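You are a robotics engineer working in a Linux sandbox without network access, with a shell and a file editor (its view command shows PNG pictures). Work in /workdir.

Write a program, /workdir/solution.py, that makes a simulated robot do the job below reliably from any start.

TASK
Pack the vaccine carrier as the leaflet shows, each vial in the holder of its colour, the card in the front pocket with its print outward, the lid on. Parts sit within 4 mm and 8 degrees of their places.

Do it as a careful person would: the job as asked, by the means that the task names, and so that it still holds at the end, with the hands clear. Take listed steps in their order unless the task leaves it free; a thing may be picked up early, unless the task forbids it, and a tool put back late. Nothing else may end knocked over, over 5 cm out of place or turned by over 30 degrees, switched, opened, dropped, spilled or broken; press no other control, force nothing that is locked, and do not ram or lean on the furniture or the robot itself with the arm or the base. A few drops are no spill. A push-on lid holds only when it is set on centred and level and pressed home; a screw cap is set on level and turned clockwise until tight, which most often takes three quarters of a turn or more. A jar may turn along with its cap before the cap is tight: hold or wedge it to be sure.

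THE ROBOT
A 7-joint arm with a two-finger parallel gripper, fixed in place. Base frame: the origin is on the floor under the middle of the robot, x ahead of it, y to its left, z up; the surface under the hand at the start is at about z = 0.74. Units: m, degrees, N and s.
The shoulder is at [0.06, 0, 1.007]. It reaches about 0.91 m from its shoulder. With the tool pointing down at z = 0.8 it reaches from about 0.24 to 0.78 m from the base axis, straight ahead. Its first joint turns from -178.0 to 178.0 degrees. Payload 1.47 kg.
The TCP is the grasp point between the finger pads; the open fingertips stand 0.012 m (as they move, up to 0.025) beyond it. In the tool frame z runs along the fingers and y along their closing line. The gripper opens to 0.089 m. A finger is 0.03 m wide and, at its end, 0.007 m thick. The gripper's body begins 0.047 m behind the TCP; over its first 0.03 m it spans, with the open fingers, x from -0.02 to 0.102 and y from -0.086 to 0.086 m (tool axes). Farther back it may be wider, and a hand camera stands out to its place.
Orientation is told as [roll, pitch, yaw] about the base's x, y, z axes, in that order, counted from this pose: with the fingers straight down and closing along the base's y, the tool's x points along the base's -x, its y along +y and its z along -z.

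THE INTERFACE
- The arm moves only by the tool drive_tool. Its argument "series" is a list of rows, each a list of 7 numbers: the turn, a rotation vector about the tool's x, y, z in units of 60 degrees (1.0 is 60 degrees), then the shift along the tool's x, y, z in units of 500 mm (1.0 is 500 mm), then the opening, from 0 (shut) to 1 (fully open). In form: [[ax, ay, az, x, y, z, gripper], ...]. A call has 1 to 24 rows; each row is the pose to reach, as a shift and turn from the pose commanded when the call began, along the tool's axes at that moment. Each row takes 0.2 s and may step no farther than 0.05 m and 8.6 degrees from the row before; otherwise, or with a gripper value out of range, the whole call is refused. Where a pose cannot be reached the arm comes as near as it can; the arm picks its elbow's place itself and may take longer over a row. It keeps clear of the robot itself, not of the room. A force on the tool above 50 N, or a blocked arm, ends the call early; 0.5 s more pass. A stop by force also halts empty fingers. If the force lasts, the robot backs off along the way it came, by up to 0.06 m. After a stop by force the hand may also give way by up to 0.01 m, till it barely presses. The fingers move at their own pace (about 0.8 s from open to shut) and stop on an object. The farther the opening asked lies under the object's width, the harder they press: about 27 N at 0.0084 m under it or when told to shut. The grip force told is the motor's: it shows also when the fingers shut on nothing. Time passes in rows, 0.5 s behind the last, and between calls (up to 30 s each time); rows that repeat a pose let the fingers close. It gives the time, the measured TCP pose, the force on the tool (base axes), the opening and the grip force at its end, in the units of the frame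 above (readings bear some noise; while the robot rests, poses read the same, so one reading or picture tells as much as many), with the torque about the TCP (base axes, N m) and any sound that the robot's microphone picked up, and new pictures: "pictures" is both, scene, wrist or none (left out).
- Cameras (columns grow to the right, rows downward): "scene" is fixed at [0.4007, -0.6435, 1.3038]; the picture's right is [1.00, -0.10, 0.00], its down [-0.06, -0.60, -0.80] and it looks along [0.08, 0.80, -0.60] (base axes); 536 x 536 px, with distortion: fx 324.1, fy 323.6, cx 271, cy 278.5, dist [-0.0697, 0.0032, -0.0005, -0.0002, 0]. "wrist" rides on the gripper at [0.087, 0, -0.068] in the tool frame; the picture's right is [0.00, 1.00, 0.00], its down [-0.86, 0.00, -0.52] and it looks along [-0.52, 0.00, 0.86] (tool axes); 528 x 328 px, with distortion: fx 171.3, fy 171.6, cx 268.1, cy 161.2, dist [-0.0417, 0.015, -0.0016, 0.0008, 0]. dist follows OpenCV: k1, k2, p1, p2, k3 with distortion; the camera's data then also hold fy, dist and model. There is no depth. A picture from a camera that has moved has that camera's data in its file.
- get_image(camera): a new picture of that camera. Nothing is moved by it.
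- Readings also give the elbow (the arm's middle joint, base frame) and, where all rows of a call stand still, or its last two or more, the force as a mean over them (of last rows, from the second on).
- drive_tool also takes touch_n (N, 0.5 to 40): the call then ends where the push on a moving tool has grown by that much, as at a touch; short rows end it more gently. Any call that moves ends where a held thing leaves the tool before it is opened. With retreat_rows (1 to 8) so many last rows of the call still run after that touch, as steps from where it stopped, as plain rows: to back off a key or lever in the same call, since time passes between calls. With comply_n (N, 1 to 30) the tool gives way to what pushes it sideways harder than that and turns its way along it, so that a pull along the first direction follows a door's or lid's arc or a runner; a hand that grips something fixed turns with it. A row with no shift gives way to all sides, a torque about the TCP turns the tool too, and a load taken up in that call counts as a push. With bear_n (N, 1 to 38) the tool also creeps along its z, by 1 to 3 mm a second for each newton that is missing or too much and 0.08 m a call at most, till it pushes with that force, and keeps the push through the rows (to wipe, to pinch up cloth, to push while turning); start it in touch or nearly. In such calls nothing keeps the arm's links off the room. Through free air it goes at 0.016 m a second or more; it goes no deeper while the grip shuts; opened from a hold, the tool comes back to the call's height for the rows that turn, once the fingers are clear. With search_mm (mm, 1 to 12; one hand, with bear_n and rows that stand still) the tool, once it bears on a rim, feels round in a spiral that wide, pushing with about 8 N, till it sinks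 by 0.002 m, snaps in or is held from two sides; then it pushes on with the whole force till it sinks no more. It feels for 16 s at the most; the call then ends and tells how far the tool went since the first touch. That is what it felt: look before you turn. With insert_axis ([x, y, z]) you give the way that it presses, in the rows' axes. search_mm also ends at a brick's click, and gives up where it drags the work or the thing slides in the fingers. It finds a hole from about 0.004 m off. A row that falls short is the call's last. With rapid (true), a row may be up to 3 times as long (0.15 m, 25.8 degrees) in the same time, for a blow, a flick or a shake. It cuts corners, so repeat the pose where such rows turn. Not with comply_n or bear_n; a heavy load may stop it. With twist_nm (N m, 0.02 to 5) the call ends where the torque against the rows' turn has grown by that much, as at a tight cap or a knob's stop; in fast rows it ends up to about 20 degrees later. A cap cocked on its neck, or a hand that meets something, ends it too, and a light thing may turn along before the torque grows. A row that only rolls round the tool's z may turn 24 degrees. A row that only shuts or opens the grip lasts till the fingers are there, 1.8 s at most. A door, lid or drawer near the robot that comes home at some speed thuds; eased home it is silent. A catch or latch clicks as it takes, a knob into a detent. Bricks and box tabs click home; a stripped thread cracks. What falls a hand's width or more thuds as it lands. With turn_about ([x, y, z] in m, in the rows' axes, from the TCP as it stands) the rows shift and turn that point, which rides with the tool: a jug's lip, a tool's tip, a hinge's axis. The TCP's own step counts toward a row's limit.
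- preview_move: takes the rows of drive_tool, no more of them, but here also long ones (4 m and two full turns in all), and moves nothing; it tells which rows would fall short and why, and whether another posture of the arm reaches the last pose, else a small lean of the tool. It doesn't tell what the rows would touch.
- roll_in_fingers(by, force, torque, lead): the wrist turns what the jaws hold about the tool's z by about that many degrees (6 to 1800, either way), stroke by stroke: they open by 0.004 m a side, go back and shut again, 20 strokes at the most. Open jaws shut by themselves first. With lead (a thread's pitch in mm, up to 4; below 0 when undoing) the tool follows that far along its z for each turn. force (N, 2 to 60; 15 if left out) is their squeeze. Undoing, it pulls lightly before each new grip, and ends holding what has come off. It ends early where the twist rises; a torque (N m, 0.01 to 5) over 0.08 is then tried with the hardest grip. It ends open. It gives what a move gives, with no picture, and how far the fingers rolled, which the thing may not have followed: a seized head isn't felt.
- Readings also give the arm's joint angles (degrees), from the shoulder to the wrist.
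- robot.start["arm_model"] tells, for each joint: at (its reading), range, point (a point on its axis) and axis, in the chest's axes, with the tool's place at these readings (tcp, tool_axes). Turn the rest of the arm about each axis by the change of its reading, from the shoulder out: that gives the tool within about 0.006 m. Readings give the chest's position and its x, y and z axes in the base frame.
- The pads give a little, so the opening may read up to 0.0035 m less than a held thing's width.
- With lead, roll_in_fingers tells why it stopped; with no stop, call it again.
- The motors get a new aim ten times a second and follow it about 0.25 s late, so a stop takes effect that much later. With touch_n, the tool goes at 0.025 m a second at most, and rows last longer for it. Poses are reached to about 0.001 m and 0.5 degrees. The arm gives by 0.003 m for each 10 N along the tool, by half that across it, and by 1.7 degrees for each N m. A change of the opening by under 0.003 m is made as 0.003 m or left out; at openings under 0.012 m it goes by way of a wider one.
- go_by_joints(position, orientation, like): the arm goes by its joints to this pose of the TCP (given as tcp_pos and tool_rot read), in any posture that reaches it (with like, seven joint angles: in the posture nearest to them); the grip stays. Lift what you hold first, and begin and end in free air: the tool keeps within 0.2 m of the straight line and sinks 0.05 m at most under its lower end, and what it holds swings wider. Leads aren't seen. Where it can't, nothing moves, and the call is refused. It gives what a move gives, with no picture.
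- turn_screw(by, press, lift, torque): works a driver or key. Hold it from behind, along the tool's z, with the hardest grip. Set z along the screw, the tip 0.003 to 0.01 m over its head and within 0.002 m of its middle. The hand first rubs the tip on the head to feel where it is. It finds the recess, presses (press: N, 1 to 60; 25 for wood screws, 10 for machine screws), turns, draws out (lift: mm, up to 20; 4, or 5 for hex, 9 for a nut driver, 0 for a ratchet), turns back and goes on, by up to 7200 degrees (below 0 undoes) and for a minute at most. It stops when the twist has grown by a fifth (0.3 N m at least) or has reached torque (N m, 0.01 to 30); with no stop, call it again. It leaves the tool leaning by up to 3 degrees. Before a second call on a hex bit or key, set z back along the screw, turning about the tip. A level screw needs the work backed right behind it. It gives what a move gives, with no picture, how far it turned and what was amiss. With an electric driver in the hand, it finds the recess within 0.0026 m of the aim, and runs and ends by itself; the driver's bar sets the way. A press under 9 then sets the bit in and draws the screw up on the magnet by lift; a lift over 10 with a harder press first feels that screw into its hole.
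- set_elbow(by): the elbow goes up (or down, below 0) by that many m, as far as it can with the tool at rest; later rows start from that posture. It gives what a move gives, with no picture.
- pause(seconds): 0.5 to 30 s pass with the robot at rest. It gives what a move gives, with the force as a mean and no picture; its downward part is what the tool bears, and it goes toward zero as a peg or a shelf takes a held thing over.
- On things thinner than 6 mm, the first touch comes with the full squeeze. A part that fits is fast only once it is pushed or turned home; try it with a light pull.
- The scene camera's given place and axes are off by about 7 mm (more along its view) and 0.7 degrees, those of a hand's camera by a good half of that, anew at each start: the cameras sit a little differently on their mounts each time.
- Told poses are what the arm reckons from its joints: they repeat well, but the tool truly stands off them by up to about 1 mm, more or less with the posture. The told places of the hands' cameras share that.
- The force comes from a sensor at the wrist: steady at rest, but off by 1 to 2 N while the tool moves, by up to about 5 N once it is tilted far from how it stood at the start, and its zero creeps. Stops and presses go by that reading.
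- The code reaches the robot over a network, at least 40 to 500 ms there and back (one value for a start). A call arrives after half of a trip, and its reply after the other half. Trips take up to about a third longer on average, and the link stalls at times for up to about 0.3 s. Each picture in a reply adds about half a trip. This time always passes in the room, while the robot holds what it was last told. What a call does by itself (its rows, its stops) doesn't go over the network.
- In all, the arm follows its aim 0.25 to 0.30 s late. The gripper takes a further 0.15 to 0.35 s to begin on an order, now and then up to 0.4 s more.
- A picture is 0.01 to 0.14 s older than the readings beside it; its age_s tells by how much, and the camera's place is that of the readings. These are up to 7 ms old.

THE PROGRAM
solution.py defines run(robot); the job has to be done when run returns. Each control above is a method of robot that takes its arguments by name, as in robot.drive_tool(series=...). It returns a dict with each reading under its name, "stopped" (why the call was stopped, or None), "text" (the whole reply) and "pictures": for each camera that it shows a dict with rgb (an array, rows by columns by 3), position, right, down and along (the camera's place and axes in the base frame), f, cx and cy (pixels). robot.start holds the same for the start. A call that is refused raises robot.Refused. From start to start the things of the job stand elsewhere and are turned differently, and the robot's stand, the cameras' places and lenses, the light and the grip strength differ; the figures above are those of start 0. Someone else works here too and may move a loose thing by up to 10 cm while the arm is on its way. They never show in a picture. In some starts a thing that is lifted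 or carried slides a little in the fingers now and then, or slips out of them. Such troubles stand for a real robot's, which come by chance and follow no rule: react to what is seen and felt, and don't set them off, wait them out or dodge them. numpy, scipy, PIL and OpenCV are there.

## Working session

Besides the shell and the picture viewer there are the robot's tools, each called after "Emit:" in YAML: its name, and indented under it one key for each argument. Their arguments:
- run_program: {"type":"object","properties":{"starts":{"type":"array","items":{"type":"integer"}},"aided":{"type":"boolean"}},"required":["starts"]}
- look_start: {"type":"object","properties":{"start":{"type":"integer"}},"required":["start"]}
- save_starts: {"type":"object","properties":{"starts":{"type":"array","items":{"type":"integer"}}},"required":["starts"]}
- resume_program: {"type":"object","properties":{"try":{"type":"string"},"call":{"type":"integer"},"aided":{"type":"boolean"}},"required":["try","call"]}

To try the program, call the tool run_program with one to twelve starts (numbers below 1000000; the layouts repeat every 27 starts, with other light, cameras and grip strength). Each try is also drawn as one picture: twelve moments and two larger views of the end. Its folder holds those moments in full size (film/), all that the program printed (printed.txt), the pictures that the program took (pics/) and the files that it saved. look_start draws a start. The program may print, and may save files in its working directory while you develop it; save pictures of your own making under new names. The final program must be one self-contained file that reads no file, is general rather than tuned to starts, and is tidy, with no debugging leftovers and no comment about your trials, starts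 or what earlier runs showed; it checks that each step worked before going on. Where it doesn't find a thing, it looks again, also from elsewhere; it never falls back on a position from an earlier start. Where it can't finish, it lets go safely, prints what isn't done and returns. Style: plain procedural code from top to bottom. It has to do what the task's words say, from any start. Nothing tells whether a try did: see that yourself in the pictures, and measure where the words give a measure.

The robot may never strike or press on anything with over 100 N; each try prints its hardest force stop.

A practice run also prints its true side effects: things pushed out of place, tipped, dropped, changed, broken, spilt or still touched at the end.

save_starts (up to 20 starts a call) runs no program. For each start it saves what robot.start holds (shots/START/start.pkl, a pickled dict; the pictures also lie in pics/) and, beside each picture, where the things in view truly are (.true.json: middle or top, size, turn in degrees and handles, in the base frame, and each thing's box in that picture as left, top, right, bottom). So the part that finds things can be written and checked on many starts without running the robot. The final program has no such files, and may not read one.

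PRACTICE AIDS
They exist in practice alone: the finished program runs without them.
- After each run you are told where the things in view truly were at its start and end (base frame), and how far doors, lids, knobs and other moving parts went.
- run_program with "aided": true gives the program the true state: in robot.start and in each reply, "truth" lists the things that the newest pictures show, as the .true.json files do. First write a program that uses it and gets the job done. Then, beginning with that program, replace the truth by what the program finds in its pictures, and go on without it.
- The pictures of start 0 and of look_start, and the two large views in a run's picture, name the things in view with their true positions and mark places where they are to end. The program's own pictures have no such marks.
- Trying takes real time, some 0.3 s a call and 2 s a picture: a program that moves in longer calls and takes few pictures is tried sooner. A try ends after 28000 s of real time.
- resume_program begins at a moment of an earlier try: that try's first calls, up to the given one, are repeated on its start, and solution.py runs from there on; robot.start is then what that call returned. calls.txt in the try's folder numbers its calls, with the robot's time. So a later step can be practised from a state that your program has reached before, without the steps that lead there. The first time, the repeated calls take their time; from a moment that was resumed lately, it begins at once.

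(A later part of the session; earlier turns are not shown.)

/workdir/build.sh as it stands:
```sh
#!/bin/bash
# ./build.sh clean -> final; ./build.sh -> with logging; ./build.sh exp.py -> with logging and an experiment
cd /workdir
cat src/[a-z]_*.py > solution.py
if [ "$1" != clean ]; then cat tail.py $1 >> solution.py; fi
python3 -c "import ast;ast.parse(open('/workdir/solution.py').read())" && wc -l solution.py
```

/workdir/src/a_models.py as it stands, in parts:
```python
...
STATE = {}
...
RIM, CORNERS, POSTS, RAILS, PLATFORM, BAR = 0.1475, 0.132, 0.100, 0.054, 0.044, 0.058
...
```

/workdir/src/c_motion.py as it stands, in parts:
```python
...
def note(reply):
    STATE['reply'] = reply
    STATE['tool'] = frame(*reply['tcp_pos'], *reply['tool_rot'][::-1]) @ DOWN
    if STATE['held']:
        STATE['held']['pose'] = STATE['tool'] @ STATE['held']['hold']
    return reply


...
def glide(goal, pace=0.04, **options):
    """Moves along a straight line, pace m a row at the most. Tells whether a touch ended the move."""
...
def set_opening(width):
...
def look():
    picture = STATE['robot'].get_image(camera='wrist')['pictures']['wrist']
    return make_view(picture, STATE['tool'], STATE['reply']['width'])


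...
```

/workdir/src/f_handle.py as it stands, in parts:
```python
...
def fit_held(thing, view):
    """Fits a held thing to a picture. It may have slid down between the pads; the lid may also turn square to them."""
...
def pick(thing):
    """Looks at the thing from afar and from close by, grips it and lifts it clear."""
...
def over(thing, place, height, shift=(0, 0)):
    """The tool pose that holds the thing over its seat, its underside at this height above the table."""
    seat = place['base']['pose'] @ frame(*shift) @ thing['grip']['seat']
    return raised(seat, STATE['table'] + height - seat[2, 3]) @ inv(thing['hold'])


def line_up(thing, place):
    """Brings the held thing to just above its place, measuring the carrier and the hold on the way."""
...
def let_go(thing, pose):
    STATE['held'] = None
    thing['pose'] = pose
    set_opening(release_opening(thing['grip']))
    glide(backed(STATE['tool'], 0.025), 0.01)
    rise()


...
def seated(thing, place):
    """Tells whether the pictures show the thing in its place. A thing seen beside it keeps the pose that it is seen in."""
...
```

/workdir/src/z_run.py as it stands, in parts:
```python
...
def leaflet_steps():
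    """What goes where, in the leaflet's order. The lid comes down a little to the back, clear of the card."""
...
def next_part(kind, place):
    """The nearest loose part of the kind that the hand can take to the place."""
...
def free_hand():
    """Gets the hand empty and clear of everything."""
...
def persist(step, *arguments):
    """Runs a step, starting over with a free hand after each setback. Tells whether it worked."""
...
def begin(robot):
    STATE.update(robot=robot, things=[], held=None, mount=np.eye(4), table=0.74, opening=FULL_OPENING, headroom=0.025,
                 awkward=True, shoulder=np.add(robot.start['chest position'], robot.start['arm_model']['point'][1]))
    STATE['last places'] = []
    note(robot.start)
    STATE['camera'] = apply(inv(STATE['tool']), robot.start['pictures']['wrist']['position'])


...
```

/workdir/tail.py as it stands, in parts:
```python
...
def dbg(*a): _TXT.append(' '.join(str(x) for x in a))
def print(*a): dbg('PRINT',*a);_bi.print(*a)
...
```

```bash
cd /workdir; cat src/b_vision.py
```

```text
# ---------------------------------------------------------------- pictures

def make_view(picture, tool, width):
    told = np.eye(4)
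    told[:3] = np.array([picture[key] for key in ('right', 'down', 'along', 'position')]).T
    rgb = np.asarray(picture['rgb'], np.float32)
    return {'rgb': rgb, 'told': told, 'tool': tool, 'hand': moved(hand_boxes(width), tool),
            'hsv': cv2.cvtColor(cv2.GaussianBlur(rgb, (0, 0), 0.6), cv2.COLOR_RGB2HSV),
            'lens': (picture['f'], picture.get('fy', picture['f']), picture['cx'], picture['cy'],
                     *picture.get('dist', np.zeros(5)))}


def camera_of(view):
    return view['told'] @ STATE['mount']


def project(view, points):
    """The pixels of base-frame points, and which of them lie in the picture."""
    fx, fy, cx, cy, k1, k2, p1, p2, k3 = view['lens']
    local = apply(inv(camera_of(view)), points)
    depth = np.maximum(local[..., 2], 1e-3)
    x, y = np.clip(local[..., 0] / depth, -3, 3), np.clip(local[..., 1] / depth, -3, 3)
    r2 = x * x + y * y
    radial = 1 + r2 * (k1 + r2 * (k2 + r2 * k3))
    u = fx * (x * radial + 2 * p1 * x * y + p2 * (r2 + 2 * x * x)) + cx
    v = fy * (y * radial + p1 * (r2 + 2 * y * y) + 2 * p2 * x * y) + cy
    rows, columns = view['rgb'].shape[:2]
    inside = (depth > 0.03) & (r2 < 3.4) & (u > 3) & (u < columns - 4) & (v > 3) & (v < rows - 4)
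    return np.stack([u, v], axis=-1), inside


def sample(image, pixels, method=cv2.INTER_LINEAR):
    return cv2.remap(image, pixels.astype(np.float32), None, method, borderMode=cv2.BORDER_REPLICATE)


def coloured(hsv, colour):
    if colour == 'plain':
        return (hsv[..., 1] < 0.3) & (hsv[..., 2] > 50)
    hue, spread, saturation = HUES[colour]
    return (abs(wrap(hsv[..., 0] - hue)) < spread) & (hsv[..., 1] > saturation) & (hsv[..., 2] > 25)


def visible(view, points, own, rest):
    eye = camera_of(view)[:3, 3]
    return (project(view, points)[1] & ~hidden(eye, points, view['hand'], 0.0015)
            & ~hidden(eye, points, own, 0.0005, own=True) & ~hidden(eye, points, rest, 0.001))


# ---------------------------------------------------------------- fitting a model to pictures

def trace(view, kind, pose, rest, span):
    """Looks for the picture's edges within span pixels of the model's edges that are in sight.

    Gives those edges' rows and points, each one's offset in pixels (nan if it isn't found)
    and how that offset depends on the point's place."""
    edges = MODELS[kind]['edges']
    points, turn = apply(pose, edges[:, POINT]), pose[:3, :3].T
    facing = (edges[:, FACING] @ turn * unit(camera_of(view)[:3, 3] - points)).sum(1)
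    keep = (facing >= 0) & visible(view, points, moved(MODELS[kind]['boxes'], pose), rest)
    edges, points = edges[keep], points[keep]
    if not keep.any():
        return edges, points, np.zeros(0), points
    pixels = project(view, points)[0]
    slope = (project(view, points[:, None] + 1e-5 * np.eye(3))[0] - pixels[:, None]) / 1e-5
    along = unit(np.einsum('ni,nij->nj', edges[:, ALONG] @ turn, slope))
    across = along[:, ::-1] * [-1, 1]
    across *= np.sign(np.einsum('ni,nij,nj->n', edges[:, INWARD] @ turn, slope, across))[:, None]
    steps = np.arange(-span - 1.25, span + 1.3, 0.25)
    strip = pixels[:, None] + steps[:, None] * across[:, None]
    colour = sum(sample(view['rgb'], strip + k * along[:, None], cv2.INTER_CUBIC) for k in (-1, 0, 1)) / 3
    profile = np.einsum('nsc,nc->ns', colour, edges[:, CHANNEL])
    rise = profile[:, 4:] - profile[:, :-4]
    rise = np.where(edges[:, EITHER, None] > 0, abs(rise), rise)
    before, here, after, steps = rise[:, :-2], rise[:, 1:-1], rise[:, 2:], steps[3:-3]
    peaks = np.where((here >= before) & (here > after), here, 0)
    best = np.argmax(np.minimum(peaks, 2 * edges[:, CONTRAST, None]) * np.exp(-0.7 * (steps / span) ** 2), axis=1)
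    a, b, c, strength = (table[np.arange(len(best)), best] for table in (before, here, after, peaks))
    offset = steps[best] + 0.125 * (a - c) / np.minimum(a - 2 * b + c, -1e-6)
    offset[strength < np.maximum(3.5, 0.25 * edges[:, CONTRAST])] = np.nan
    return edges, points, offset, np.einsum('nij,nj->ni', slope, across)


def levers(pivot, points, pull):
    """How the offsets change with small shifts and turns of the points in the pivot's axes."""
    pull = pull @ pivot[:3, :3]
    return np.hstack([pull, np.cross(apply(inv(pivot), points), pull)])


def fit(kind, pose, views, rest, freedom, pivot=None, spans=(3, 2, 1.5), calibrate=False):
    """Moves a model onto the pictures' edges. freedom holds the likely size of the three shifts
    and three turns in the pivot's frame; with calibrate, the camera's mount is fitted as well.

    Gives the pose, the share of edges and of colour spots that agree, and the number of edges in sight."""
    shape = MODELS[kind]
    pivot = pose if pivot is None else pivot
    groups = int(shape['edges'][-1, GROUP]) + 1
    mount = [0.004] * 3 + [0.008] * 3 if calibrate else [0] * 6
    scale = np.hstack([freedom[:3], np.radians(freedom[3:]), mount, [0.2] * groups])
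    total, start, mounted = np.zeros(len(scale)), pose, STATE['mount']
    for span in spans:
        rows, errors, seen = [], [], 0
        for view in views:
            edges, points, offset, pull = trace(view, kind, pose, rest, span)
            found = np.isfinite(offset)
            seen += len(found)
            bias = np.eye(groups)[edges[:, GROUP].astype(int)]
            rows.append(np.hstack([levers(pivot, points, pull), -levers(camera_of(view), points, pull), bias])[found])
            errors.append(offset[found])
        rows, errors = np.vstack(rows) * scale, np.hstack(errors)
        errors += rows[:, :12] @ total[:12]
        for width in np.array([3, 1.5, 1, 1]) * max(0.35, span / 5):
            weights = 1 / (1 + ((errors - rows @ total) / width) ** 2) / 0.5 ** 2
            total = np.linalg.solve(rows.T * weights @ rows + np.eye(len(scale)), rows.T @ (weights * errors))
        pose = pivot @ nudge((total * scale)[:6]) @ inv(pivot) @ start
        STATE['mount'] = mounted @ nudge((total * scale)[6:12])
    agree = (abs(errors - rows @ total) < 0.7).sum() / max(seen, 1)
    return {'pose': pose, 'edges': agree, 'colour': colour_match(kind, pose, views, rest), 'seen': seen}


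def merit(result):
    return result['edges'] * (0.5 + 0.5 * np.fmin(result['colour'], 1)) * (result['seen'] >= 10)


def best_fit(kind, poses, views, rest, freedom, pivot):
    """The best of the fits from several guesses; the first guess is the likeliest and wins a close race."""
    first = fit(kind, poses[0], views, rest, freedom, pivot)
    rival = max((fit(kind, pose, views, rest, freedom, pivot, spans=(7, 4, 2.5, 1.5)) for pose in poses), key=merit)
    return rival if merit(rival) > merit(first) + 0.17 else first


def colour_match(kind, pose, views, rest):
    """The least share, over the model's colours, of its spots in sight that show their colour (nan: none in sight)."""
    shape, matches = MODELS[kind], {}
    points = apply(pose, shape['spots'])
    for view in views:
        if kind == 'card' and apply(inv(pose), camera_of(view)[:3, 3])[0] > -0.03:
            continue
        shown = visible(view, points, moved(shape['boxes'], pose), rest)
        hsv = sample(view['hsv'], project(view, points)[0][None], cv2.INTER_NEAREST)[0]
        for k in np.flatnonzero(shown):
            matches.setdefault(shape['colours'][k], []).append(coloured(hsv[k], shape['colours'][k]))
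    return min((np.mean(hits) for hits in matches.values()), default=np.nan)


# ---------------------------------------------------------------- searching a picture

GRID = 0.002


def guesses(kind, view, middle, radius, floor, count):
    """The likeliest upright poses of a thing near a place, from a level map of one picture."""
    shape = MODELS[kind]
    edges = shape['edges'][shape['edges'][:, ALONG][:, 2] == 0]
    edges = edges[::1 + len(edges) // 90]
    size = norm(np.vstack([edges[:, POINT], shape['spots']])[:, :2], axis=1).max()
    stride, border = 1 + int(size / 0.09), int(size / GRID) + 2
    cells = np.arange(-int(radius / GRID) - border, int(radius / GRID) + border + 1) * GRID
    xs, ys = np.meshgrid(middle[0] + cells, middle[1] + cells, indexing='ij')
    inner, maps = len(cells) - 2 * border, {}

    def level(z):
        if z not in maps:
            pixels, inside = project(view, np.stack([xs, ys, np.full_like(xs, floor + z)], axis=-1))
            rgb = sample(view['rgb'], pixels)
            maps[z] = (inside, sample(view['hsv'], pixels, cv2.INTER_NEAREST),
                       cv2.Sobel(rgb, -1, 0, 1, scale=0.25), cv2.Sobel(rgb, -1, 1, 0, scale=0.25))
        return maps[z]

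    def evidence(z, colour=None, channel=None, contrast=None, either=None, sector=None):
        key = z, colour, channel, contrast, either, sector
        if key not in maps:
            inside, hsv, rise_x, rise_y = level(z)
            if colour:
                value = coloured(hsv, colour).astype(np.float32)
            else:
                cos, sin = np.float32(np.cos(sector * np.pi / 8)), np.float32(np.sin(sector * np.pi / 8))
                rise_x, rise_y = rise_x @ np.float32(channel), rise_y @ np.float32(channel)
                across, along = cos * rise_x + sin * rise_y, cos * rise_y - sin * rise_x
                value = np.clip(((abs(across) if either else across) - 0.7 * abs(along)) / contrast, 0, 1)
            maps[key] = cv2.dilate((100 * value * inside).astype(np.uint16), np.ones((stride, stride), np.uint8))
        return maps[key]

    def window(table, point):
        i, j = border + np.rint(point[:2] / GRID).astype(int)
        return table[i:i + inner:stride, j:j + inner:stride]

    yaws = np.arange(0, shape['period'] or 1, min(8, np.degrees(1.5 * stride * GRID / size)))
    best = best_yaw = 0
    for yaw in yaws:
        turn = frame(yaw=yaw)
        inward = apply(turn, edges[:, INWARD])
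        sectors = np.rint(np.arctan2(inward[:, 1], inward[:, 0]) * 8 / np.pi).astype(int) % 16
        lines = sum(window(evidence(point[2], None, tuple(row[CHANNEL]), row[CONTRAST], row[EITHER], sector), point)
                    for row, point, sector in zip(edges, apply(turn, edges[:, POINT]), sectors))
        colours = sum(window(evidence(point[2], colour), point)
                      for point, colour in zip(apply(turn, shape['spots']), shape['colours']))
        score = lines.astype(np.float32) * colours / (1e4 * len(edges) * len(shape['spots']))
        best_yaw, best = np.where(score > best, yaw, best_yaw), np.maximum(score, best)
    xs, ys, poses = window(xs, np.zeros(2)), window(ys, np.zeros(2)), []
    while len(poses) < count and best.max() > 0.1:
        peak = np.unravel_index(best.argmax(), best.shape)
        poses.append(frame(xs[peak], ys[peak], floor, best_yaw[peak]))
        best[np.hypot(xs - xs[peak], ys - ys[peak]) < 0.015] = 0
    return poses
```

```bash
cd /workdir; for s in 20 110 115 22; do echo == $s; grep -E "TRY|PRINT|LEFT|PICKED" runs/025_start$s/dbg.txt | cut -c1-120 | tr '\n' '|' | sed 's/TRY/\nTRY/g'; echo; done
```

```text
== 20

TRY 0.82|PICKED cover 0.0497 3.0 [0.1, -0.1, 0.1]|
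TRY 0.935|PICKED cover 0.056 1.1 [0.0, 0.0, -0.2]|LEFT 0.0563 2.5 [0.7172, -0.2454, 0.7818]|
TRY 0.82|PICKED cover 0.0497 3.2 [-0.2, -0.2, -0.1]|
TRY 0.935|PICKED cover 0.056 1.2 [0.0, -0.4, -0.1]|LEFT 0.056 1.6 [0.7142, -0.247, 0.7822]|
TRY 0.82|PICKED cover 0.0497 3.4 [-0.3, -0.4, 0.2]|
TRY 0.935|PICKED cover 0.056 0.6 [0.0, 0.0, -0.3]|LEFT 0.056 0.7 [0.7098, -0.1911, 0.9522]|
TRY 0.82|PICKED cover 0.0497 3.2 [0.1, -0.1, 0.0]|
TRY 0.935|PICKED cover 0.056 1.0 [0.3, -0.1, 0.0]|
TRY 0.82|PICKED cover 0.05 2.7 [0.6, -0.1, -0.3]|
TRY 0.935|PICKED cover 0.056 0.8 [0.5, -0.1, -0.6]|LEFT 0.0567 2.8 [0.714, -0.2478, 0.7866]|PICKED cover 0.05 3.0 [0.1, -0.3, 0.0]|PRINT True|
== 110

TRY 0.82|PICKED cover 0.0499 3.8 [0.1, -0.1, -0.2]|
TRY 0.935|PICKED cover 0.0559 0.8 [-0.2, 0.0, -0.2]|
TRY 0.82|PICKED cover 0.0499 4.1 [-0.1, 0.3, 0.0]|
TRY 0.935|PICKED cover 0.0557 1.4 [-0.2, 0.0, -0.1]|
TRY 0.82|PICKED cover 0.0504 3.4 [-0.4, -0.2, -0.2]|
TRY 0.935|PICKED cover 0.0559 1.5 [-0.4, -0.3, -0.2]|LEFT 0.0564 1.6 [0.5665, -0.3495, 0.7825]|
TRY 0.82|PICKED cover 0.0499 4.2 [-0.1, -0.5, 0.1]|
TRY 0.935|PICKED cover 0.0559 1.1 [-0.2, -0.4, -0.2]|
TRY 0.82|PICKED cover 0.0499 3.9 [-0.1, -0.4, -0.3]|
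TRY 0.935|PICKED cover 0.0559 1.4 [-0.1, -0.3, -0.1]|PICKED cover 0.0499 3.5 [-0.1, -0.3, -0.1]|PRINT Setback: the cover slipped out of the fingers.|PRINT True|
== 115

TRY 0.82|PICKED cover 0.0506 2.6 [0.1, -0.3, -0.4]|
TRY 0.935|PICKED cover 0.056 1.4 [-0.1, 0.3, -0.4]|
TRY 0.82|PICKED cover 0.0499 3.0 [-0.4, 0.5, -0.3]|
TRY 0.935|PICKED cover 0.056 0.9 [-0.2, 0.5, -0.6]|
TRY 0.82|PICKED cover 0.0506 2.7 [-0.2, 0.6, -0.7]|
TRY 0.935|PICKED cover 0.0557 1.0 [-0.4, 0.4, -0.5]|
TRY 0.82|PICKED cover 0.0499 3.4 [-0.2, 0.2, -0.5]|
TRY 0.935|LEFT 0.0557 0.1 [0.5705, -0.1971, 0.8942]|PRINT failed 0.935 the cover slipped out of the fingers|
TRY 0.82|PICKED cover 0.0499 2.9 [-0.1, 0.5, -0.4]|
TRY 0.935|LEFT 0.0557 0.0 [0.5687, -0.1959, 0.8616]|PRINT failed 0.935 the cover slipped out of the fingers|PICKED cover 0.0499 3.2 [-0.2, 0.3, -0.5]|PRINT Setback: the cover slipped out of the fingers.|PRINT True|
== 22

TRY 0.82|PICKED cover 0.0501 2.5 [0.0, 0.1, -0.4]|
TRY 0.935|LEFT 0.0651 0.1 [0.6663, -0.3449, 0.7828]|PICKED cover 0.0561 0.9 [0.1, 0.2, -0.2]|LEFT 0.0576 4.6 [0.6663, -0.3443, 0.7814]|
TRY 0.82|PICKED cover 0.0495 3.0 [0.0, 0.2, -0.5]|
TRY 0.935|PICKED cover 0.0561 1.5 [-0.1, 0.5, -0.4]|LEFT 0.0573 4.3 [0.6679, -0.3451, 0.7815]|
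TRY 0.82|PICKED cover 0.0501 3.1 [0.1, 0.4, -0.3]|
TRY 0.935|LEFT 0.0603 1.7 [0.6683, -0.3452, 0.8276]|PRINT failed 0.935 the cover slipped out of the fingers|
TRY 0.82|PICKED cover 0.0504 2.4 [-0.3, 0.6, -0.5]|
TRY 0.935|PICKED cover 0.0555 0.9 [-0.2, 0.5, -0.7]|
TRY 0.82|PICKED cover 0.0501 2.8 [-0.2, 0.4, -1.0]|
TRY 0.935|LEFT 0.0552 0.0 [0.6693, -0.3449, 0.8263]|PRINT failed 0.935 the cover slipped out of the fingers|PICKED cover 0.0495 3.1 [-0.1, 0.2, -0.7]|PRINT Setback: the cover slipped out of the fingers.|PRINT True|
```

```bash
cd /workdir; cat > exp7.py <<'EOF'


def experiment(robot):
    begin(robot);persist(find_carrier);persist(survey)
    kind,place=leaflet_steps()[-3];pl=dict(place,base=STATE['carrier'])
    t=next_part(kind,pl)
    def st(tag): r=STATE['reply'];dbg('   ST',tag,r['width'],r['gripper_force'],r['contact_force'],r['stopped'] and r['stopped'][:30])
    for k in range(9):
        mode=('steps','once8','once3')[k%3]
        try:
            free_hand();dbg('TRY',mode);pick(t);line_up(t,pl)
            h=POSTS+(0.008 if mode=='once8' else 0.003)
            touched=glide(over(t,pl,h),0.003,touch_n=3.5);st('down %s'%touched)
            r=fit_held(t,look())
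            STATE['held']=None
            if mode=='steps':
                for w in (0.0525,0.0558):
                    set_opening(w);st(w);note(robot.pause(seconds=1));st('pause');fit_held(t,look())
            let_go(t,pl['base']['pose']@pl['pose'])
            ok=seated(t,pl);dbg('RESULT',mode,ok)
            if not ok: break
        except RuntimeError as e: print('failed',mode,e);break
EOF
./build.sh exp7.py
```

```text
1322 solution.py
```

Emit:
run_program:
  starts: [110,115,22,20]
  aided: true

```text
start 110: the program ran to its end; ended at 191 s after 94 calls; force stops 0; side effects: none; picture: runs/026_start110/film.png
truly, at the start (base frame, m): vaccine carrier middle [0.524, 0.049, 0.814], turned -87.0 degrees; coolant pack middle [0.422, -0.185, 0.799], turned -90.0 degrees; coolant pack middle [0.484, -0.185, 0.799], turned -90.0 degrees; coolant pack middle [0.546, -0.185, 0.799], turned -90.0 degrees; coolant pack middle [0.608, -0.185, 0.799], turned -90.0 degrees; green vial holder middle [0.444, 0.436, 0.758], turned -92.0 degrees; green-capped vial middle [0.39, 0.49, 0.767], turned -122.0 degrees; green-capped vial middle [0.387, 0.379, 0.767], turned -97.0 degrees; green-capped vial middle [0.386, 0.342, 0.767], turned -72.0 degrees; green-capped vial middle [0.384, 0.268, 0.767], turned -47.0 degrees; orange vial holder middle [0.439, 0.281, 0.758], turned -92.0 degrees; orange-capped vial middle [0.389, 0.453, 0.767], turned -122.0 degrees; orange-capped vial middle [0.388, 0.416, 0.767], turned -97.0 degrees; orange-capped vial middle [0.385, 0.305, 0.767], turned -72.0 degrees; orange-capped vial middle [0.383, 0.231, 0.767], turned -47.0 degrees; carrier thermometer middle [0.412, -0.3, 0.769], turned 35.0 degrees
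truly, at the end (base frame, m): vaccine carrier middle [0.525, 0.049, 0.814], turned -87.0 degrees; coolant pack middle [0.422, -0.185, 0.799], turned -90.0 degrees; coolant pack middle [0.484, -0.185, 0.799], turned -90.0 degrees; coolant pack middle [0.546, -0.185, 0.799], turned -90.0 degrees; coolant pack middle [0.608, -0.185, 0.799], turned -90.0 degrees; green vial holder middle [0.444, 0.436, 0.758], turned -92.0 degrees; green-capped vial middle [0.39, 0.49, 0.767], turned -122.0 degrees; green-capped vial middle [0.387, 0.379, 0.767], turned -97.0 degrees; green-capped vial middle [0.386, 0.342, 0.767], turned -72.0 degrees; green-capped vial middle [0.384, 0.268, 0.767], turned -47.0 degrees; orange vial holder middle [0.439, 0.281, 0.758], turned -92.0 degrees; orange-capped vial middle [0.389, 0.453, 0.767], turned -122.0 degrees; orange-capped vial middle [0.388, 0.416, 0.767], turned -97.0 degrees; orange-capped vial middle [0.385, 0.305, 0.767], turned -72.0 degrees; orange-capped vial middle [0.383, 0.231, 0.767], turned -47.0 degrees; carrier thermometer middle [0.412, -0.3, 0.769], turned 35.0 degrees
failed once3 the cover slipped out of the fingers
END cpu 9 time 190.6 calls 91 pics 28

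start 115: the program ran to its end; ended at 127 s after 57 calls; force stops 0; side effects: none; picture: runs/026_start115/film.png
truly, at the start (base frame, m): vaccine carrier middle [0.524, 0.196, 0.814], turned -92.0 degrees; coolant pack middle [0.422, -0.035, 0.799], turned -90.0 degrees; coolant pack middle [0.484, -0.035, 0.799], turned -90.0 degrees; coolant pack middle [0.546, -0.035, 0.799], turned -90.0 degrees; coolant pack middle [0.608, -0.035, 0.799], turned -90.0 degrees; green vial holder middle [0.43, 0.598, 0.758], turned -87.0 degrees; green-capped vial middle [0.372, 0.647, 0.767], turned -117.0 degrees; green-capped vial middle [0.378, 0.536, 0.767], turned -92.0 degrees; green-capped vial middle [0.379, 0.499, 0.767], turned -67.0 degrees; green-capped vial middle [0.383, 0.425, 0.767], turned -42.0 degrees; orange vial holder middle [0.437, 0.442, 0.758], turned -87.0 degrees; orange-capped vial middle [0.374, 0.61, 0.767], turned -117.0 degrees; orange-capped vial middle [0.376, 0.573, 0.767], turned -92.0 degrees; orange-capped vial middle [0.381, 0.462, 0.767], turned -67.0 degrees; orange-capped vial middle [0.385, 0.388, 0.767], turned -42.0 degrees; carrier thermometer middle [0.472, -0.211, 0.769], turned -93.0 degrees
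truly, at the end (base frame, m): vaccine carrier middle [0.524, 0.195, 0.814], turned -92.0 degrees; coolant pack middle [0.422, -0.035, 0.799], turned -90.0 degrees; coolant pack middle [0.484, -0.035, 0.799], turned -90.0 degrees; coolant pack middle [0.546, -0.035, 0.799], turned -90.0 degrees; coolant pack middle [0.608, -0.035, 0.799], turned -90.0 degrees; green vial holder middle [0.43, 0.598, 0.758], turned -87.0 degrees; green-capped vial middle [0.372, 0.647, 0.767], turned -117.0 degrees; green-capped vial middle [0.378, 0.536, 0.767], turned -92.0 degrees; green-capped vial middle [0.379, 0.499, 0.767], turned -67.0 degrees; green-capped vial middle [0.383, 0.425, 0.767], turned -42.0 degrees; orange vial holder middle [0.437, 0.442, 0.758], turned -87.0 degrees; orange-capped vial middle [0.374, 0.61, 0.767], turned -117.0 degrees; orange-capped vial middle [0.376, 0.573, 0.767], turned -92.0 degrees; orange-capped vial middle [0.381, 0.462, 0.767], turned -67.0 degrees; orange-capped vial middle [0.385, 0.388, 0.767], turned -42.0 degrees; carrier thermometer middle [0.472, -0.211, 0.769], turned -93.0 degrees
END cpu 9 time 126.2 calls 55 pics 19

start 22: the program ran to its end; ended at 142 s after 57 calls; force stops 0; side effects: none; picture: runs/026_start22/film.png
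truly, at the start (base frame, m): vaccine carrier middle [0.661, 0.054, 0.814], turned -91.0 degrees; coolant pack middle [0.522, -0.185, 0.799], turned -90.0 degrees; coolant pack middle [0.584, -0.185, 0.799], turned -90.0 degrees; coolant pack middle [0.646, -0.185, 0.799], turned -90.0 degrees; coolant pack middle [0.708, -0.185, 0.799], turned -90.0 degrees; green vial holder middle [0.541, 0.454, 0.758], turned -91.0 degrees; green-capped vial middle [0.486, 0.507, 0.767], turned -121.0 degrees; green-capped vial middle [0.484, 0.396, 0.767], turned -96.0 degrees; green-capped vial middle [0.484, 0.359, 0.767], turned -71.0 degrees; green-capped vial middle [0.482, 0.285, 0.767], turned -46.0 degrees; orange vial holder middle [0.538, 0.298, 0.758], turned -91.0 degrees; orange-capped vial middle [0.486, 0.47, 0.767], turned -121.0 degrees; orange-capped vial middle [0.485, 0.433, 0.767], turned -96.0 degrees; orange-capped vial middle [0.483, 0.322, 0.767], turned -71.0 degrees; orange-capped vial middle [0.482, 0.248, 0.767], turned -46.0 degrees; carrier thermometer middle [0.563, -0.305, 0.769], turned -90.0 degrees
truly, at the end (base frame, m): vaccine carrier middle [0.661, 0.054, 0.814], turned -91.0 degrees; coolant pack middle [0.522, -0.185, 0.799], turned -90.0 degrees; coolant pack middle [0.584, -0.185, 0.799], turned -90.0 degrees; coolant pack middle [0.646, -0.185, 0.799], turned -90.0 degrees; coolant pack middle [0.708, -0.185, 0.799], turned -90.0 degrees; green vial holder middle [0.541, 0.454, 0.758], turned -91.0 degrees; orange vial holder middle [0.538, 0.298, 0.758], turned -91.0 degrees; orange-capped vial middle [0.482, 0.248, 0.767], turned -46.0 degrees; carrier thermometer middle [0.563, -0.305, 0.769], turned -90.0 degrees; foam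 cover middle [0.663, 0.054, 0.812], turned -168.0 degrees; record card middle [0.515, -0.365, 0.799], turned -90.0 degrees; carrier lid middle [0.72, 0.34, 0.773], turned -90.0 degrees; coolant tray middle [0.615, -0.265, 0.757], turned -90.0 degrees
END cpu 9 time 141.4 calls 55 pics 19

start 20: the program ran to its end; ended at 124 s after 57 calls; force stops 0; side effects: none; picture: runs/026_start20/film.png
truly, at the start (base frame, m): vaccine carrier middle [0.675, 0.156, 0.814], turned -91.0 degrees; coolant pack middle [0.572, -0.085, 0.799], turned -90.0 degrees; coolant pack middle [0.634, -0.085, 0.799], turned -90.0 degrees; coolant pack middle [0.696, -0.085, 0.799], turned -90.0 degrees; coolant pack middle [0.758, -0.085, 0.799], turned -90.0 degrees; green vial holder middle [0.585, 0.544, 0.758], turned -88.0 degrees; green-capped vial middle [0.528, 0.595, 0.767], turned -118.0 degrees; green-capped vial middle [0.531, 0.484, 0.767], turned -93.0 degrees; green-capped vial middle [0.532, 0.447, 0.767], turned -68.0 degrees; green-capped vial middle [0.535, 0.373, 0.767], turned -43.0 degrees; orange vial holder middle [0.589, 0.388, 0.758], turned -88.0 degrees; orange-capped vial middle [0.529, 0.558, 0.767], turned -118.0 degrees; orange-capped vial middle [0.53, 0.521, 0.767], turned -93.0 degrees; orange-capped vial middle [0.534, 0.41, 0.767], turned -68.0 degrees; orange-capped vial middle [0.536, 0.336, 0.767], turned -43.0 degrees; carrier thermometer middle [0.508, -0.114, 0.765], turned -97.0 degrees
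truly, at the end (base frame, m): vaccine carrier middle [0.675, 0.156, 0.814], turned -91.0 degrees; coolant pack middle [0.572, -0.085, 0.799], turned -90.0 degrees; coolant pack middle [0.634, -0.085, 0.799], turned -90.0 degrees; coolant pack middle [0.696, -0.085, 0.799], turned -90.0 degrees; coolant pack middle [0.758, -0.085, 0.799], turned -90.0 degrees; green vial holder middle [0.585, 0.544, 0.758], turned -88.0 degrees; green-capped vial middle [0.528, 0.595, 0.767], turned -118.0 degrees; green-capped vial middle [0.531, 0.484, 0.767], turned -93.0 degrees; green-capped vial middle [0.532, 0.447, 0.767], turned -68.0 degrees; green-capped vial middle [0.535, 0.373, 0.767], turned -43.0 degrees; orange vial holder middle [0.589, 0.388, 0.758], turned -88.0 degrees; orange-capped vial middle [0.529, 0.558, 0.767], turned -118.0 degrees; orange-capped vial middle [0.53, 0.521, 0.767], turned -93.0 degrees; orange-capped vial middle [0.534, 0.41, 0.767], turned -68.0 degrees; orange-capped vial middle [0.536, 0.336, 0.767], turned -43.0 degrees; carrier thermometer middle [0.508, -0.114, 0.765], turned -97.0 degrees
END cpu 9 time 123.5 calls 55 pics 19
```

```bash
cd /workdir; for s in 110 115 22 20; do echo == $s; sed -n '/TRY/,$p' runs/026_start$s/dbg.txt | grep -vE "foam w|track_carrier|LOOK|review" | cut -c1-170 ; done
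```

```text
== 110
TRY steps
  fit refit cover [10] (0.5694 -0.3451 0.7442 y0.4 t0.0) e0.96 c1.00 n80 d [-0.0, -0.2, -0.1] [0.0, 0.0, 0.1]
  fit pick cover [11] (0.5705 -0.3453 0.7466 y-0.2 t0.0) e0.71 c1.00 n69 d [1.1, -0.3, 2.4] [0.0, 0.0, -0.5]
  fit refit cover [10, 11] (0.5695 -0.3451 0.7451 y0.3 t0.0) e0.79 c1.00 n150 d [0.1, -0.0, 0.9] [0.0, 0.0, -0.0]
  drive 32 {'touch_n': 4} t 83.1 stop  err 0.0005 [0.5662, -0.3448, 0.7839] F [-0.2, 0.0, 0.1] w 0.0729 
PICKED cover 0.0499 4.2 [-0.1, -0.2, -0.4]
  fit fit_held cover [12] (0.5276 0.0485 0.9016 y3.4 t0.5) e0.63 c1.00 n59 d [0.4, -0.7, -0.1] [-0.4, 0.2, -0.1]
  drive 40 {'touch_n': 3.5} t 102.9 stop  err 0.0006 [0.5245, 0.0489, 0.8828] F [-0.4, 0.2, -0.2] w 0.0499 
   ST down False 0.0499 3.7 [-0.4, 0.2, -0.2] None
  fit fit_held cover [13] (0.5280 0.0492 0.8433 y3.6 t0.4) e0.61 c1.00 n59 d [0.3, -0.1, 0.5] [-0.3, -0.5, -0.2]
   ST 0.0525 0.0531 8.2 [0.0, 0.3, 0.2] None
   ST pause 0.0529 2.1 [-0.1, 0.2, -0.1] None
  fit fit_held cover [14] (0.5279 0.0493 0.8410 y4.6 t1.0) e0.73 c1.00 n59 d [0.2, 0.1, -1.8] [0.4, 0.8, 0.9]
   ST 0.0558 0.0559 2.7 [-0.2, 0.2, 1.0] None
   ST pause 0.0557 1.9 [-0.1, 0.2, 1.4] None
  fit fit_held cover [15] (0.5268 0.0488 0.8402 y5.5 t0.9) e0.93 c1.00 n59 d [-1.0, -0.4, -2.6] [-0.3, 0.7, 1.7]
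  fit seated cover [16] (0.5268 0.0487 0.8410 y5.5 t0.2) e1.00 c1.00 n70 d [-1.1, 0.5, 0.3] [0.2, -0.2, 2.1]
SEATED cover True 
RESULT steps True
TRY once8
  fit refit cover [17] (0.5269 0.0491 0.8417 y5.6 t0.0) e1.00 c1.00 n80 d [-0.9, 0.8, 1.0] [0.0, 0.0, 2.2]
  fit pick cover [18] (0.5271 0.0489 0.8415 y5.4 t0.0) e0.86 c1.00 n70 d [0.2, -0.1, -0.2] [0.0, 0.0, -0.2]
  fit refit cover [17, 18] (0.5269 0.0489 0.8410 y5.5 t0.0) e0.93 c1.00 n150 d [-0.1, -0.1, -0.7] [0.0, 0.0, -0.1]
  drive 57 {'touch_n': 4} t 130.8 stop  err 0.0008 [0.5235, 0.0488, 0.8794] F [0.0, 0.1, -0.2] w 0.0736 
PICKED cover 0.0499 3.5 [0.2, 0.1, -0.4]
  fit fit_held cover [19] (0.5279 0.0491 0.9013 y3.5 t1.0) e0.81 c1.00 n59 d [0.1, 1.2, -1.1] [0.5, 0.7, -0.0]
  fit fit_held cover [20] (0.5279 0.0487 0.9031 y3.4 t0.5) e0.79 c1.00 n62 d [0.2, 0.4, 0.1] [-0.3, -0.0, -0.0]
  drive 69 {'touch_n': 3.5} t 150.4 stop  err 0.0009 [0.524, 0.0473, 0.8901] F [-0.1, 0.1, -0.3] w 0.0499 
   ST down False 0.0499 3.7 [-0.1, 0.1, -0.3] None
  fit fit_held cover [21] (0.5278 0.0490 0.8492 y3.4 t0.2) e0.87 c1.00 n62 d [-0.0, 0.8, -0.0] [-0.2, 0.1, -0.0]
  fit seated cover [22] (0.5290 0.0471 0.8436 y3.4 t2.2) e0.46 c1.00 n70 d [1.1, -1.3, 2.7] [1.3, -1.8, -0.0]
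  fit seated cover [22, 23] (0.5290 0.0465 0.8431 y4.2 t1.7) e0.43 c1.00 n150 d [1.1, -2.3, 2.2] [0.8, -1.5, 0.8]
  fit seated cover [22, 23, 24] (0.5294 0.0466 0.8436 y4.0 t2.1) e0.51 c1.00 n230 d [1.4, -2.0, 2.6] [1.1, -1.8, 0.6]
SEATED cover True 
RESULT once8 True
TRY once3
  fit refit cover [25] (0.5293 0.0450 0.8380 y3.1 t0.0) e0.59 c1.00 n80 d [1.3, -3.6, -2.9] [0.0, 0.0, -0.4]
  fit pick cover [26] (0.5291 0.0457 0.8389 y2.7 t0.0) e0.39 c1.00 n70 d [-0.2, 0.7, 0.9] [0.0, 0.0, -0.3]
  fit refit cover [25, 26] (0.5293 0.0455 0.8393 y3.0 t0.0) e0.50 c1.00 n150 d [-0.1, 0.4, 1.2] [0.0, 0.0, -0.1]
  drive 87 {'touch_n': 4} t 184.4 stop  err 0.0005 [0.5261, 0.045, 0.8784] F [0.2, 0.0, 0.1] w 0.0741 
  fit fit_held cover [27] (0.5302 0.0451 0.9149 y5.1 t1.3) e0.42 c0.50 n59 d [0.9, -0.6, 1.7] [-1.0, -0.8, 2.2]
PRINT failed once3 the cover slipped out of the fingers
END cpu 9 time 190.6 calls 91 pics 28
== 115
TRY steps
  fit refit cover [10] (0.5699 -0.1956 0.7430 y0.1 t0.0) e0.95 c1.00 n80 d [-0.4, 0.1, 0.1] [0.0, 0.0, -0.0]
  fit pick cover [11] (0.5707 -0.1955 0.7452 y0.0 t0.0) e0.80 c1.00 n70 d [0.8, 0.1, 2.2] [0.0, 0.0, -0.1]
  fit refit cover [10, 11] (0.5700 -0.1956 0.7443 y0.1 t0.0) e0.83 c1.00 n150 d [0.1, -0.0, 1.3] [0.0, 0.0, -0.1]
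  drive 32 {'touch_n': 4} t 81.9 stop  err 0.0003 [0.5666, -0.1955, 0.7832] F [-0.1, -0.3, 0.2] w 0.073 
PICKED cover 0.0506 2.7 [-0.3, -0.1, -0.2]
  fit fit_held cover [12] (0.5276 0.1959 0.9015 y-2.1 t0.4) e0.83 c1.00 n58 d [0.3, 0.8, -0.2] [0.2, -0.3, -0.0]
  drive 40 {'touch_n': 3.5} t 100.6 stop  err 0.0006 [0.5246, 0.1952, 0.8832] F [-0.4, 0.2, 0.1] w 0.0506 
   ST down False 0.0506 2.7 [-0.4, 0.2, 0.1] None
  fit fit_held cover [13] (0.5284 0.1964 0.8427 y-1.5 t0.5) e0.84 c1.00 n63 d [-0.0, 1.7, -0.6] [0.2, 0.7, 0.2]
   ST 0.0525 0.0538 0.1 [-0.3, 0.0, -0.1] None
   ST pause 0.0525 0.1 [-0.5, 0.1, 0.0] None
  fit fit_held cover [14] (0.5306 0.1944 0.8446 y-1.1 t3.3) e0.36 c0.38 n59 d [2.3, -0.6, 1.3] [-0.6, -3.0, 0.5]
   ST 0.0558 0.0557 0.1 [-0.3, -0.3, 0.2] None
   ST pause 0.0557 0.0 [-0.2, -0.1, -0.1] None
  fit fit_held cover [15] (0.5311 0.1951 0.8439 y-1.8 t4.9) e0.41 c0.62 n59 d [2.7, 0.2, 0.6] [0.0, -4.7, -0.1]
  fit seated cover [16] (0.5282 0.1948 0.8387 y-1.8 t2.7) e0.40 c0.73 n70 d [0.2, -0.2, -1.5] [1.6, 2.2, 0.2]
  fit seated cover [16, 17] (0.5280 0.1949 0.8382 y-1.8 t2.2) e0.33 c0.78 n150 d [0.0, -0.3, -1.9] [1.3, 1.7, 0.2]
  fit seated cover [16, 17, 18] (0.5289 0.1956 0.8384 y-1.6 t1.3) e0.29 c0.78 n230 d [1.0, 0.7, -1.8] [-1.3, 0.1, 0.5]
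SEATED cover False 
RESULT steps False
END cpu 9 time 126.2 calls 55 pics 19
== 22
TRY steps
  fit refit cover [10] (0.6695 -0.3454 0.7428 y-0.0 t0.0) e0.90 c1.00 n80 d [0.7, 0.4, -0.2] [0.0, 0.0, 0.1]
  fit pick cover [11] (0.6701 -0.3451 0.7454 y-0.6 t0.0) e0.75 c1.00 n68 d [0.6, 0.3, 2.6] [0.0, 0.0, -0.6]
  fit refit cover [10, 11] (0.6695 -0.3453 0.7447 y-0.1 t0.0) e0.85 c1.00 n150 d [0.0, 0.1, 2.0] [0.0, 0.0, -0.1]
  drive 32 {'touch_n': 4} t 90.8 stop  err 0.0004 [0.6659, -0.3451, 0.7835] F [0.1, 0.2, -0.1] w 0.0729 
PICKED cover 0.0501 2.7 [0.3, 0.0, -0.3]
  fit fit_held cover [12] (0.6655 0.0543 0.9017 y-0.7 t0.8) e0.59 c1.00 n58 d [1.3, 0.5, 0.7] [-0.1, -0.7, -0.2]
  drive 40 {'touch_n': 3.5} t 111.6 stop  err 0.0008 [0.6603, 0.055, 0.8824] F [0.0, -0.1, -0.1] w 0.0501 
   ST down False 0.0501 2.2 [0.0, -0.1, -0.1] None
  TRUTH cover foam cover tool-frame diff [1.2, -0.2, 0.1] tilt 0 w 0.0501
  fit fit_held cover [13] (0.6647 0.0555 0.8434 y-1.1 t1.2) e0.57 c1.00 n60 d [0.9, 0.9, 1.0] [-0.1, -1.1, -0.5]
   ST 0.0525 0.0588 0.0 [0.0, 0.1, 0.3] None
   ST pause 0.0519 0.1 [0.0, 0.1, 0.0] None
  fit fit_held cover [14] (0.6642 0.0546 0.8415 y-2.8 t0.4) e0.41 c0.75 n58 d [0.4, -0.2, -1.0] [0.3, -0.3, -2.2]
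   ST 0.0558 0.0549 0.1 [0.0, 0.1, 0.1] None
   ST pause 0.0549 0.1 [-0.1, 0.1, 0.0] None
  fit fit_held cover [15] (0.6646 0.0549 0.8429 y-0.3 t0.4) e0.31 c0.75 n59 d [0.7, 0.1, 0.5] [0.1, 0.4, 0.3]
  fit seated cover [16] (0.6654 0.0558 0.8395 y-0.9 t1.3) e0.44 c0.90 n71 d [0.9, 1.5, -0.5] [0.7, 1.1, -0.2]
  fit seated cover [16, 17] (0.6651 0.0558 0.8392 y-0.6 t1.1) e0.23 c0.91 n151 d [0.7, 1.7, -0.8] [-0.4, 1.0, 0.3]
  fit seated cover [16, 17, 18] (0.6661 0.0553 0.8413 y-1.3 t1.0) e0.24 c0.88 n231 d [1.2, 1.2, 1.2] [-0.8, -0.5, -0.5]
SEATED cover False true-wanted [-1.9, -0.2, -43.6] tilt 0
RESULT steps False
END cpu 9 time 141.4 calls 55 pics 19
== 20
TRY steps
  fit refit cover [10] (0.7196 -0.2451 0.7424 y-0.1 t0.0) e0.96 c1.00 n80 d [1.0, 0.4, -0.5] [0.0, 0.0, 0.0]
  fit pick cover [11] (0.7200 -0.2449 0.7440 y-0.3 t0.0) e0.81 c1.00 n69 d [0.4, 0.2, 1.5] [0.0, 0.0, -0.2]
  fit refit cover [10, 11] (0.7196 -0.2449 0.7431 y-0.1 t0.0) e0.88 c1.00 n150 d [0.1, 0.2, 0.7] [0.0, 0.0, 0.1]
  drive 32 {'touch_n': 4} t 79.9 stop  err 0.0007 [0.7165, -0.2453, 0.7818] F [-0.1, 0.0, 0.2] w 0.0728 
PICKED cover 0.0497 3.3 [-0.3, -0.2, 0.1]
  fit fit_held cover [12] (0.6790 0.1555 0.9020 y-1.6 t0.4) e0.83 c1.00 n58 d [0.8, -0.2, 0.9] [-0.2, -0.6, -0.1]
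  drive 40 {'touch_n': 3.5} t 99.0 stop  err 0.0008 [0.6762, 0.1555, 0.8822] F [0.4, -0.5, 0.2] w 0.0497 
   ST down False 0.0497 3.6 [0.4, -0.5, 0.2] None
  fit fit_held cover [13] (0.6796 0.1558 0.8418 y-1.8 t0.5) e0.88 c1.00 n58 d [0.5, 0.5, 0.0] [-0.1, 0.4, -0.0]
   ST 0.0525 0.0514 16.8 [0.1, -0.4, 1.0] None
   ST pause 0.0528 1.5 [2.5, -1.0, 6.1] None
  fit fit_held cover [14] (0.6787 0.1560 0.8410 y-1.8 t0.5) e0.52 c0.88 n58 d [-0.4, 0.6, -0.8] [0.3, 0.4, -0.0]
  drive 44 {} t 104.6 stop  err 0.0095 [0.676, 0.1557, 0.8827] F [-0.6, -0.4, 1.4] w 0.0553 [-11.1, 33.9, 32.5, 92.6, -26.6, 51.0, 32.8]
   ST 0.0558 0.0553 0.6 [-0.6, -0.4, 1.4] None
   ST pause 0.0553 0.2 [-0.7, -0.5, 1.1] None
  fit fit_held cover [15] (0.6854 0.1555 0.8346 y-2.6 t6.9) e0.70 c1.00 n60 d [6.3, 0.4, -7.2] [0.4, -6.9, -0.8]
  fit seated cover [16] (0.6876 0.1557 0.8298 y-1.8 t0.4) e0.93 c1.00 n74 d [9.4, 0.1, -9.5] [0.2, -0.4, -0.2]
  fit seated cover [16, 17] (0.6873 0.1556 0.8293 y-1.6 t0.2) e0.94 c1.00 n153 d [9.1, 0.0, -10.0] [0.1, -0.1, -0.0]
  fit seated cover [16, 17, 18] (0.6872 0.1557 0.8290 y-1.6 t0.1) e0.96 c1.00 n234 d [8.9, 0.0, -10.3] [-0.0, -0.1, -0.1]
SEATED cover False 
RESULT steps False
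END cpu 9 time 123.5 calls 55 pics 19
```

```bash
cd /workdir; for d in runs/01[5-9]_* runs/02[0-4]_*; do [ -f $d/dbg.txt ] && echo "$d picks $(grep -c PICKED $d/dbg.txt) cover $(grep -c 'PICKED cover' $d/dbg.txt) :: $(grep 'Setback' $d/dbg.txt | sed 's/PRINT Setback: the//; s/slipped out of the fingers/SLIP/' | tr '\n' ' ' | cut -c1-200)"; done; grep -B3 -A6 "LEFT 0.0603" runs/025_start22/dbg.txt | cut -c1-200
```

```text
runs/015_start4 picks 3 cover 3 :: 
runs/016_start10 picks 20 cover 1 ::  lid does not go into its place.  lid does not go into its place.  lid does not go into its place.  lid is no longer where it was.  lid is not where it was.  lid is not where it was.  lid is not where
runs/016_start21 picks 20 cover 1 ::  pack SLIP.  lid does not go into its place.  lid does not go into its place. 
runs/016_start5 picks 18 cover 1 ::  lid is not where it was. 
runs/016_start6 picks 18 cover 1 :: 
runs/016_start8 picks 19 cover 1 ::  pack does not go into its place.  card SLIP.  lid SLIP. 
runs/016_start9 picks 15 cover 0 ::  arm was stopped on its way.  cover is not where it was. PRINT Setback: no cover is to be seen. PRINT Setback: no cover is to be seen. PRINT Setback: no cover is to be seen. PRINT Setback: no cover is
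runs/017_start10 picks 15 cover 0 ::  pack SLIP.  cover SLIP. PRINT Setback: no cover is to be seen. PRINT Setback: no cover is to be seen.  arm fell short of its goal. PRINT Setback: no cover is to be seen.  arm fell short of its goal. 
runs/017_start11 picks 16 cover 0 ::  thermometer does not go into its place.  pack SLIP.  cover is not between the fingers as it should be.  cover SLIP.  cover is not between the fingers as it should be.  cover is not between the finger
runs/017_start13 picks 15 cover 0 ::  orange holder SLIP.  cover is not between the fingers as it should be.  cover is not between the fingers as it should be.  cover SLIP. re is no room to grip the cover. re is no room to grip the cover
runs/017_start14 picks 15 cover 0 ::  cover is not between the fingers as it should be.  cover is not between the fingers as it should be.  cover is not between the fingers as it should be.  cover is not between the fingers as it should 
runs/017_start21 picks 15 cover 0 ::  cover is not between the fingers as it should be.  cover SLIP. PRINT Setback: no cover is to be seen. PRINT Setback: no cover is to be seen. PRINT Setback: no cover is to be seen. PRINT Setback: no c
runs/017_start9 picks 15 cover 0 ::  cover is not between the fingers as it should be.  cover is not between the fingers as it should be.  cover SLIP. PRINT Setback: no cover is to be seen. PRINT Setback: no cover is to be seen. PRINT S
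runs/018_start10 picks 0 cover 0 :: 
runs/018_start4 picks 0 cover 0 :: 
runs/019_start10 picks 1 cover 1 :: 
runs/019_start4 picks 4 cover 4 :: 
runs/019_start6 picks 2 cover 2 :: 
runs/019_start9 picks 2 cover 2 :: 
runs/020_start10 picks 8 cover 8 :: 
runs/020_start6 picks 9 cover 9 :: 
runs/020_start9 picks 8 cover 8 :: 
runs/021_start10 picks 18 cover 1 :: 
runs/021_start13 picks 18 cover 1 ::  pack SLIP. 
runs/021_start15 picks 18 cover 1 ::  cover is not where it was. 
runs/021_start16 picks 18 cover 1 :: 
runs/021_start21 picks 19 cover 1 ::  pack SLIP.  pack does not go into its place.  pack is not where it was. 
runs/021_start9 picks 18 cover 1 :: 
runs/022_start18 picks 18 cover 1 ::  cover is not where it was.  cover SLIP. 
runs/022_start19 picks 18 cover 1 ::  orange vial is not where it was.  card is not where it was. 
runs/022_start20 picks 17 cover 1 ::  pack SLIP.  lid cannot be reached: the fingers met something.  lid cannot be reached: the fingers met something.  lid SLIP.  lid is not where it was.  lid cannot be reached: the fingers met something
runs/022_start21 picks 18 cover 1 ::  cover is not between the fingers as it should be.  lid SLIP. 
runs/022_start22 picks 18 cover 1 ::  pack SLIP.  cover SLIP.  cover SLIP. 
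runs/022_start23 picks 20 cover 1 ::  thermometer cannot be reached: the fingers met something.  pack SLIP.  pack does not go into its place.  pack is not where it was.  pack does not go into its place. 
runs/022_start24 picks 18 cover 1 :: 
runs/022_start25 picks 18 cover 1 ::  cover is not where it was. 
runs/023_start11 picks 4 cover 0 :: 
runs/023_start20 picks 4 cover 0 :: 
runs/024_start108 picks 18 cover 1 ::  lid SLIP. 
runs/024_start109 picks 18 cover 1 :: 
runs/024_start110 picks 18 cover 1 ::  cover SLIP. 
runs/024_start115 picks 18 cover 1 ::  cover SLIP. 
runs/024_start119 picks 18 cover 1 :: 
runs/024_start134 picks 12 cover 0 :: re is no room to grip the pack. re is no room to grip the pack. re is no room to grip the pack. re is no room to grip the pack. re is no room to grip the pack. re is no room to grip the pack. re is no
runs/024_start20 picks 18 cover 1 ::  cover SLIP. 
runs/024_start23 picks 18 cover 1 :: 
  fit pick cover [27] (0.6721 -0.3450 0.7453 y179.1 t0.0) e0.73 c1.00 n70 d [-0.6, -0.7, 1.8] [0.0, 0.0, -0.1]
  fit refit cover [26, 27] (0.6715 -0.3454 0.7446 y179.3 t0.0) e0.79 c1.00 n150 d [-0.1, -0.3, 1.1] [0.0, 0.0, 0.1]
  drive 156 {'touch_n': 4} t 400.2 stop  err 0.0004 [0.6681, -0.3456, 0.7839] F [-0.2, 0.5, -0.4] w 0.0729 
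LEFT 0.0603 1.7 [0.6683, -0.3452, 0.8276]
  drive 158 {} t 403.9 stop stopped in row 5: the held thing left the tool; the commande err 0.1246 [0.6683, -0.3452, 0.8276] F [-0.1, 0.5, -0.1] w 0.0603 
  foam w 0.0603 gf 1.7
LOOK 28 glide/drive/drive/slipped call 159 [0.668, -0.345, 0.952, 179.2, 9.8, 0.1] q [-33, 42, 4, 61, 2, 68, -31]
  TRUTH cover foam cover tool-frame diff [-28.1, -0.7, 164.9] tilt 0 w 0.0561
  fit fit_held cover [28] (0.6704 -0.3453 0.9121 y178.1 t1.6) e0.46 c0.62 n59 d [1.1, -0.1, 0.2] [-0.2, -1.3, -1.2]
PRINT failed 0.935 the cover slipped out of the fingers
```

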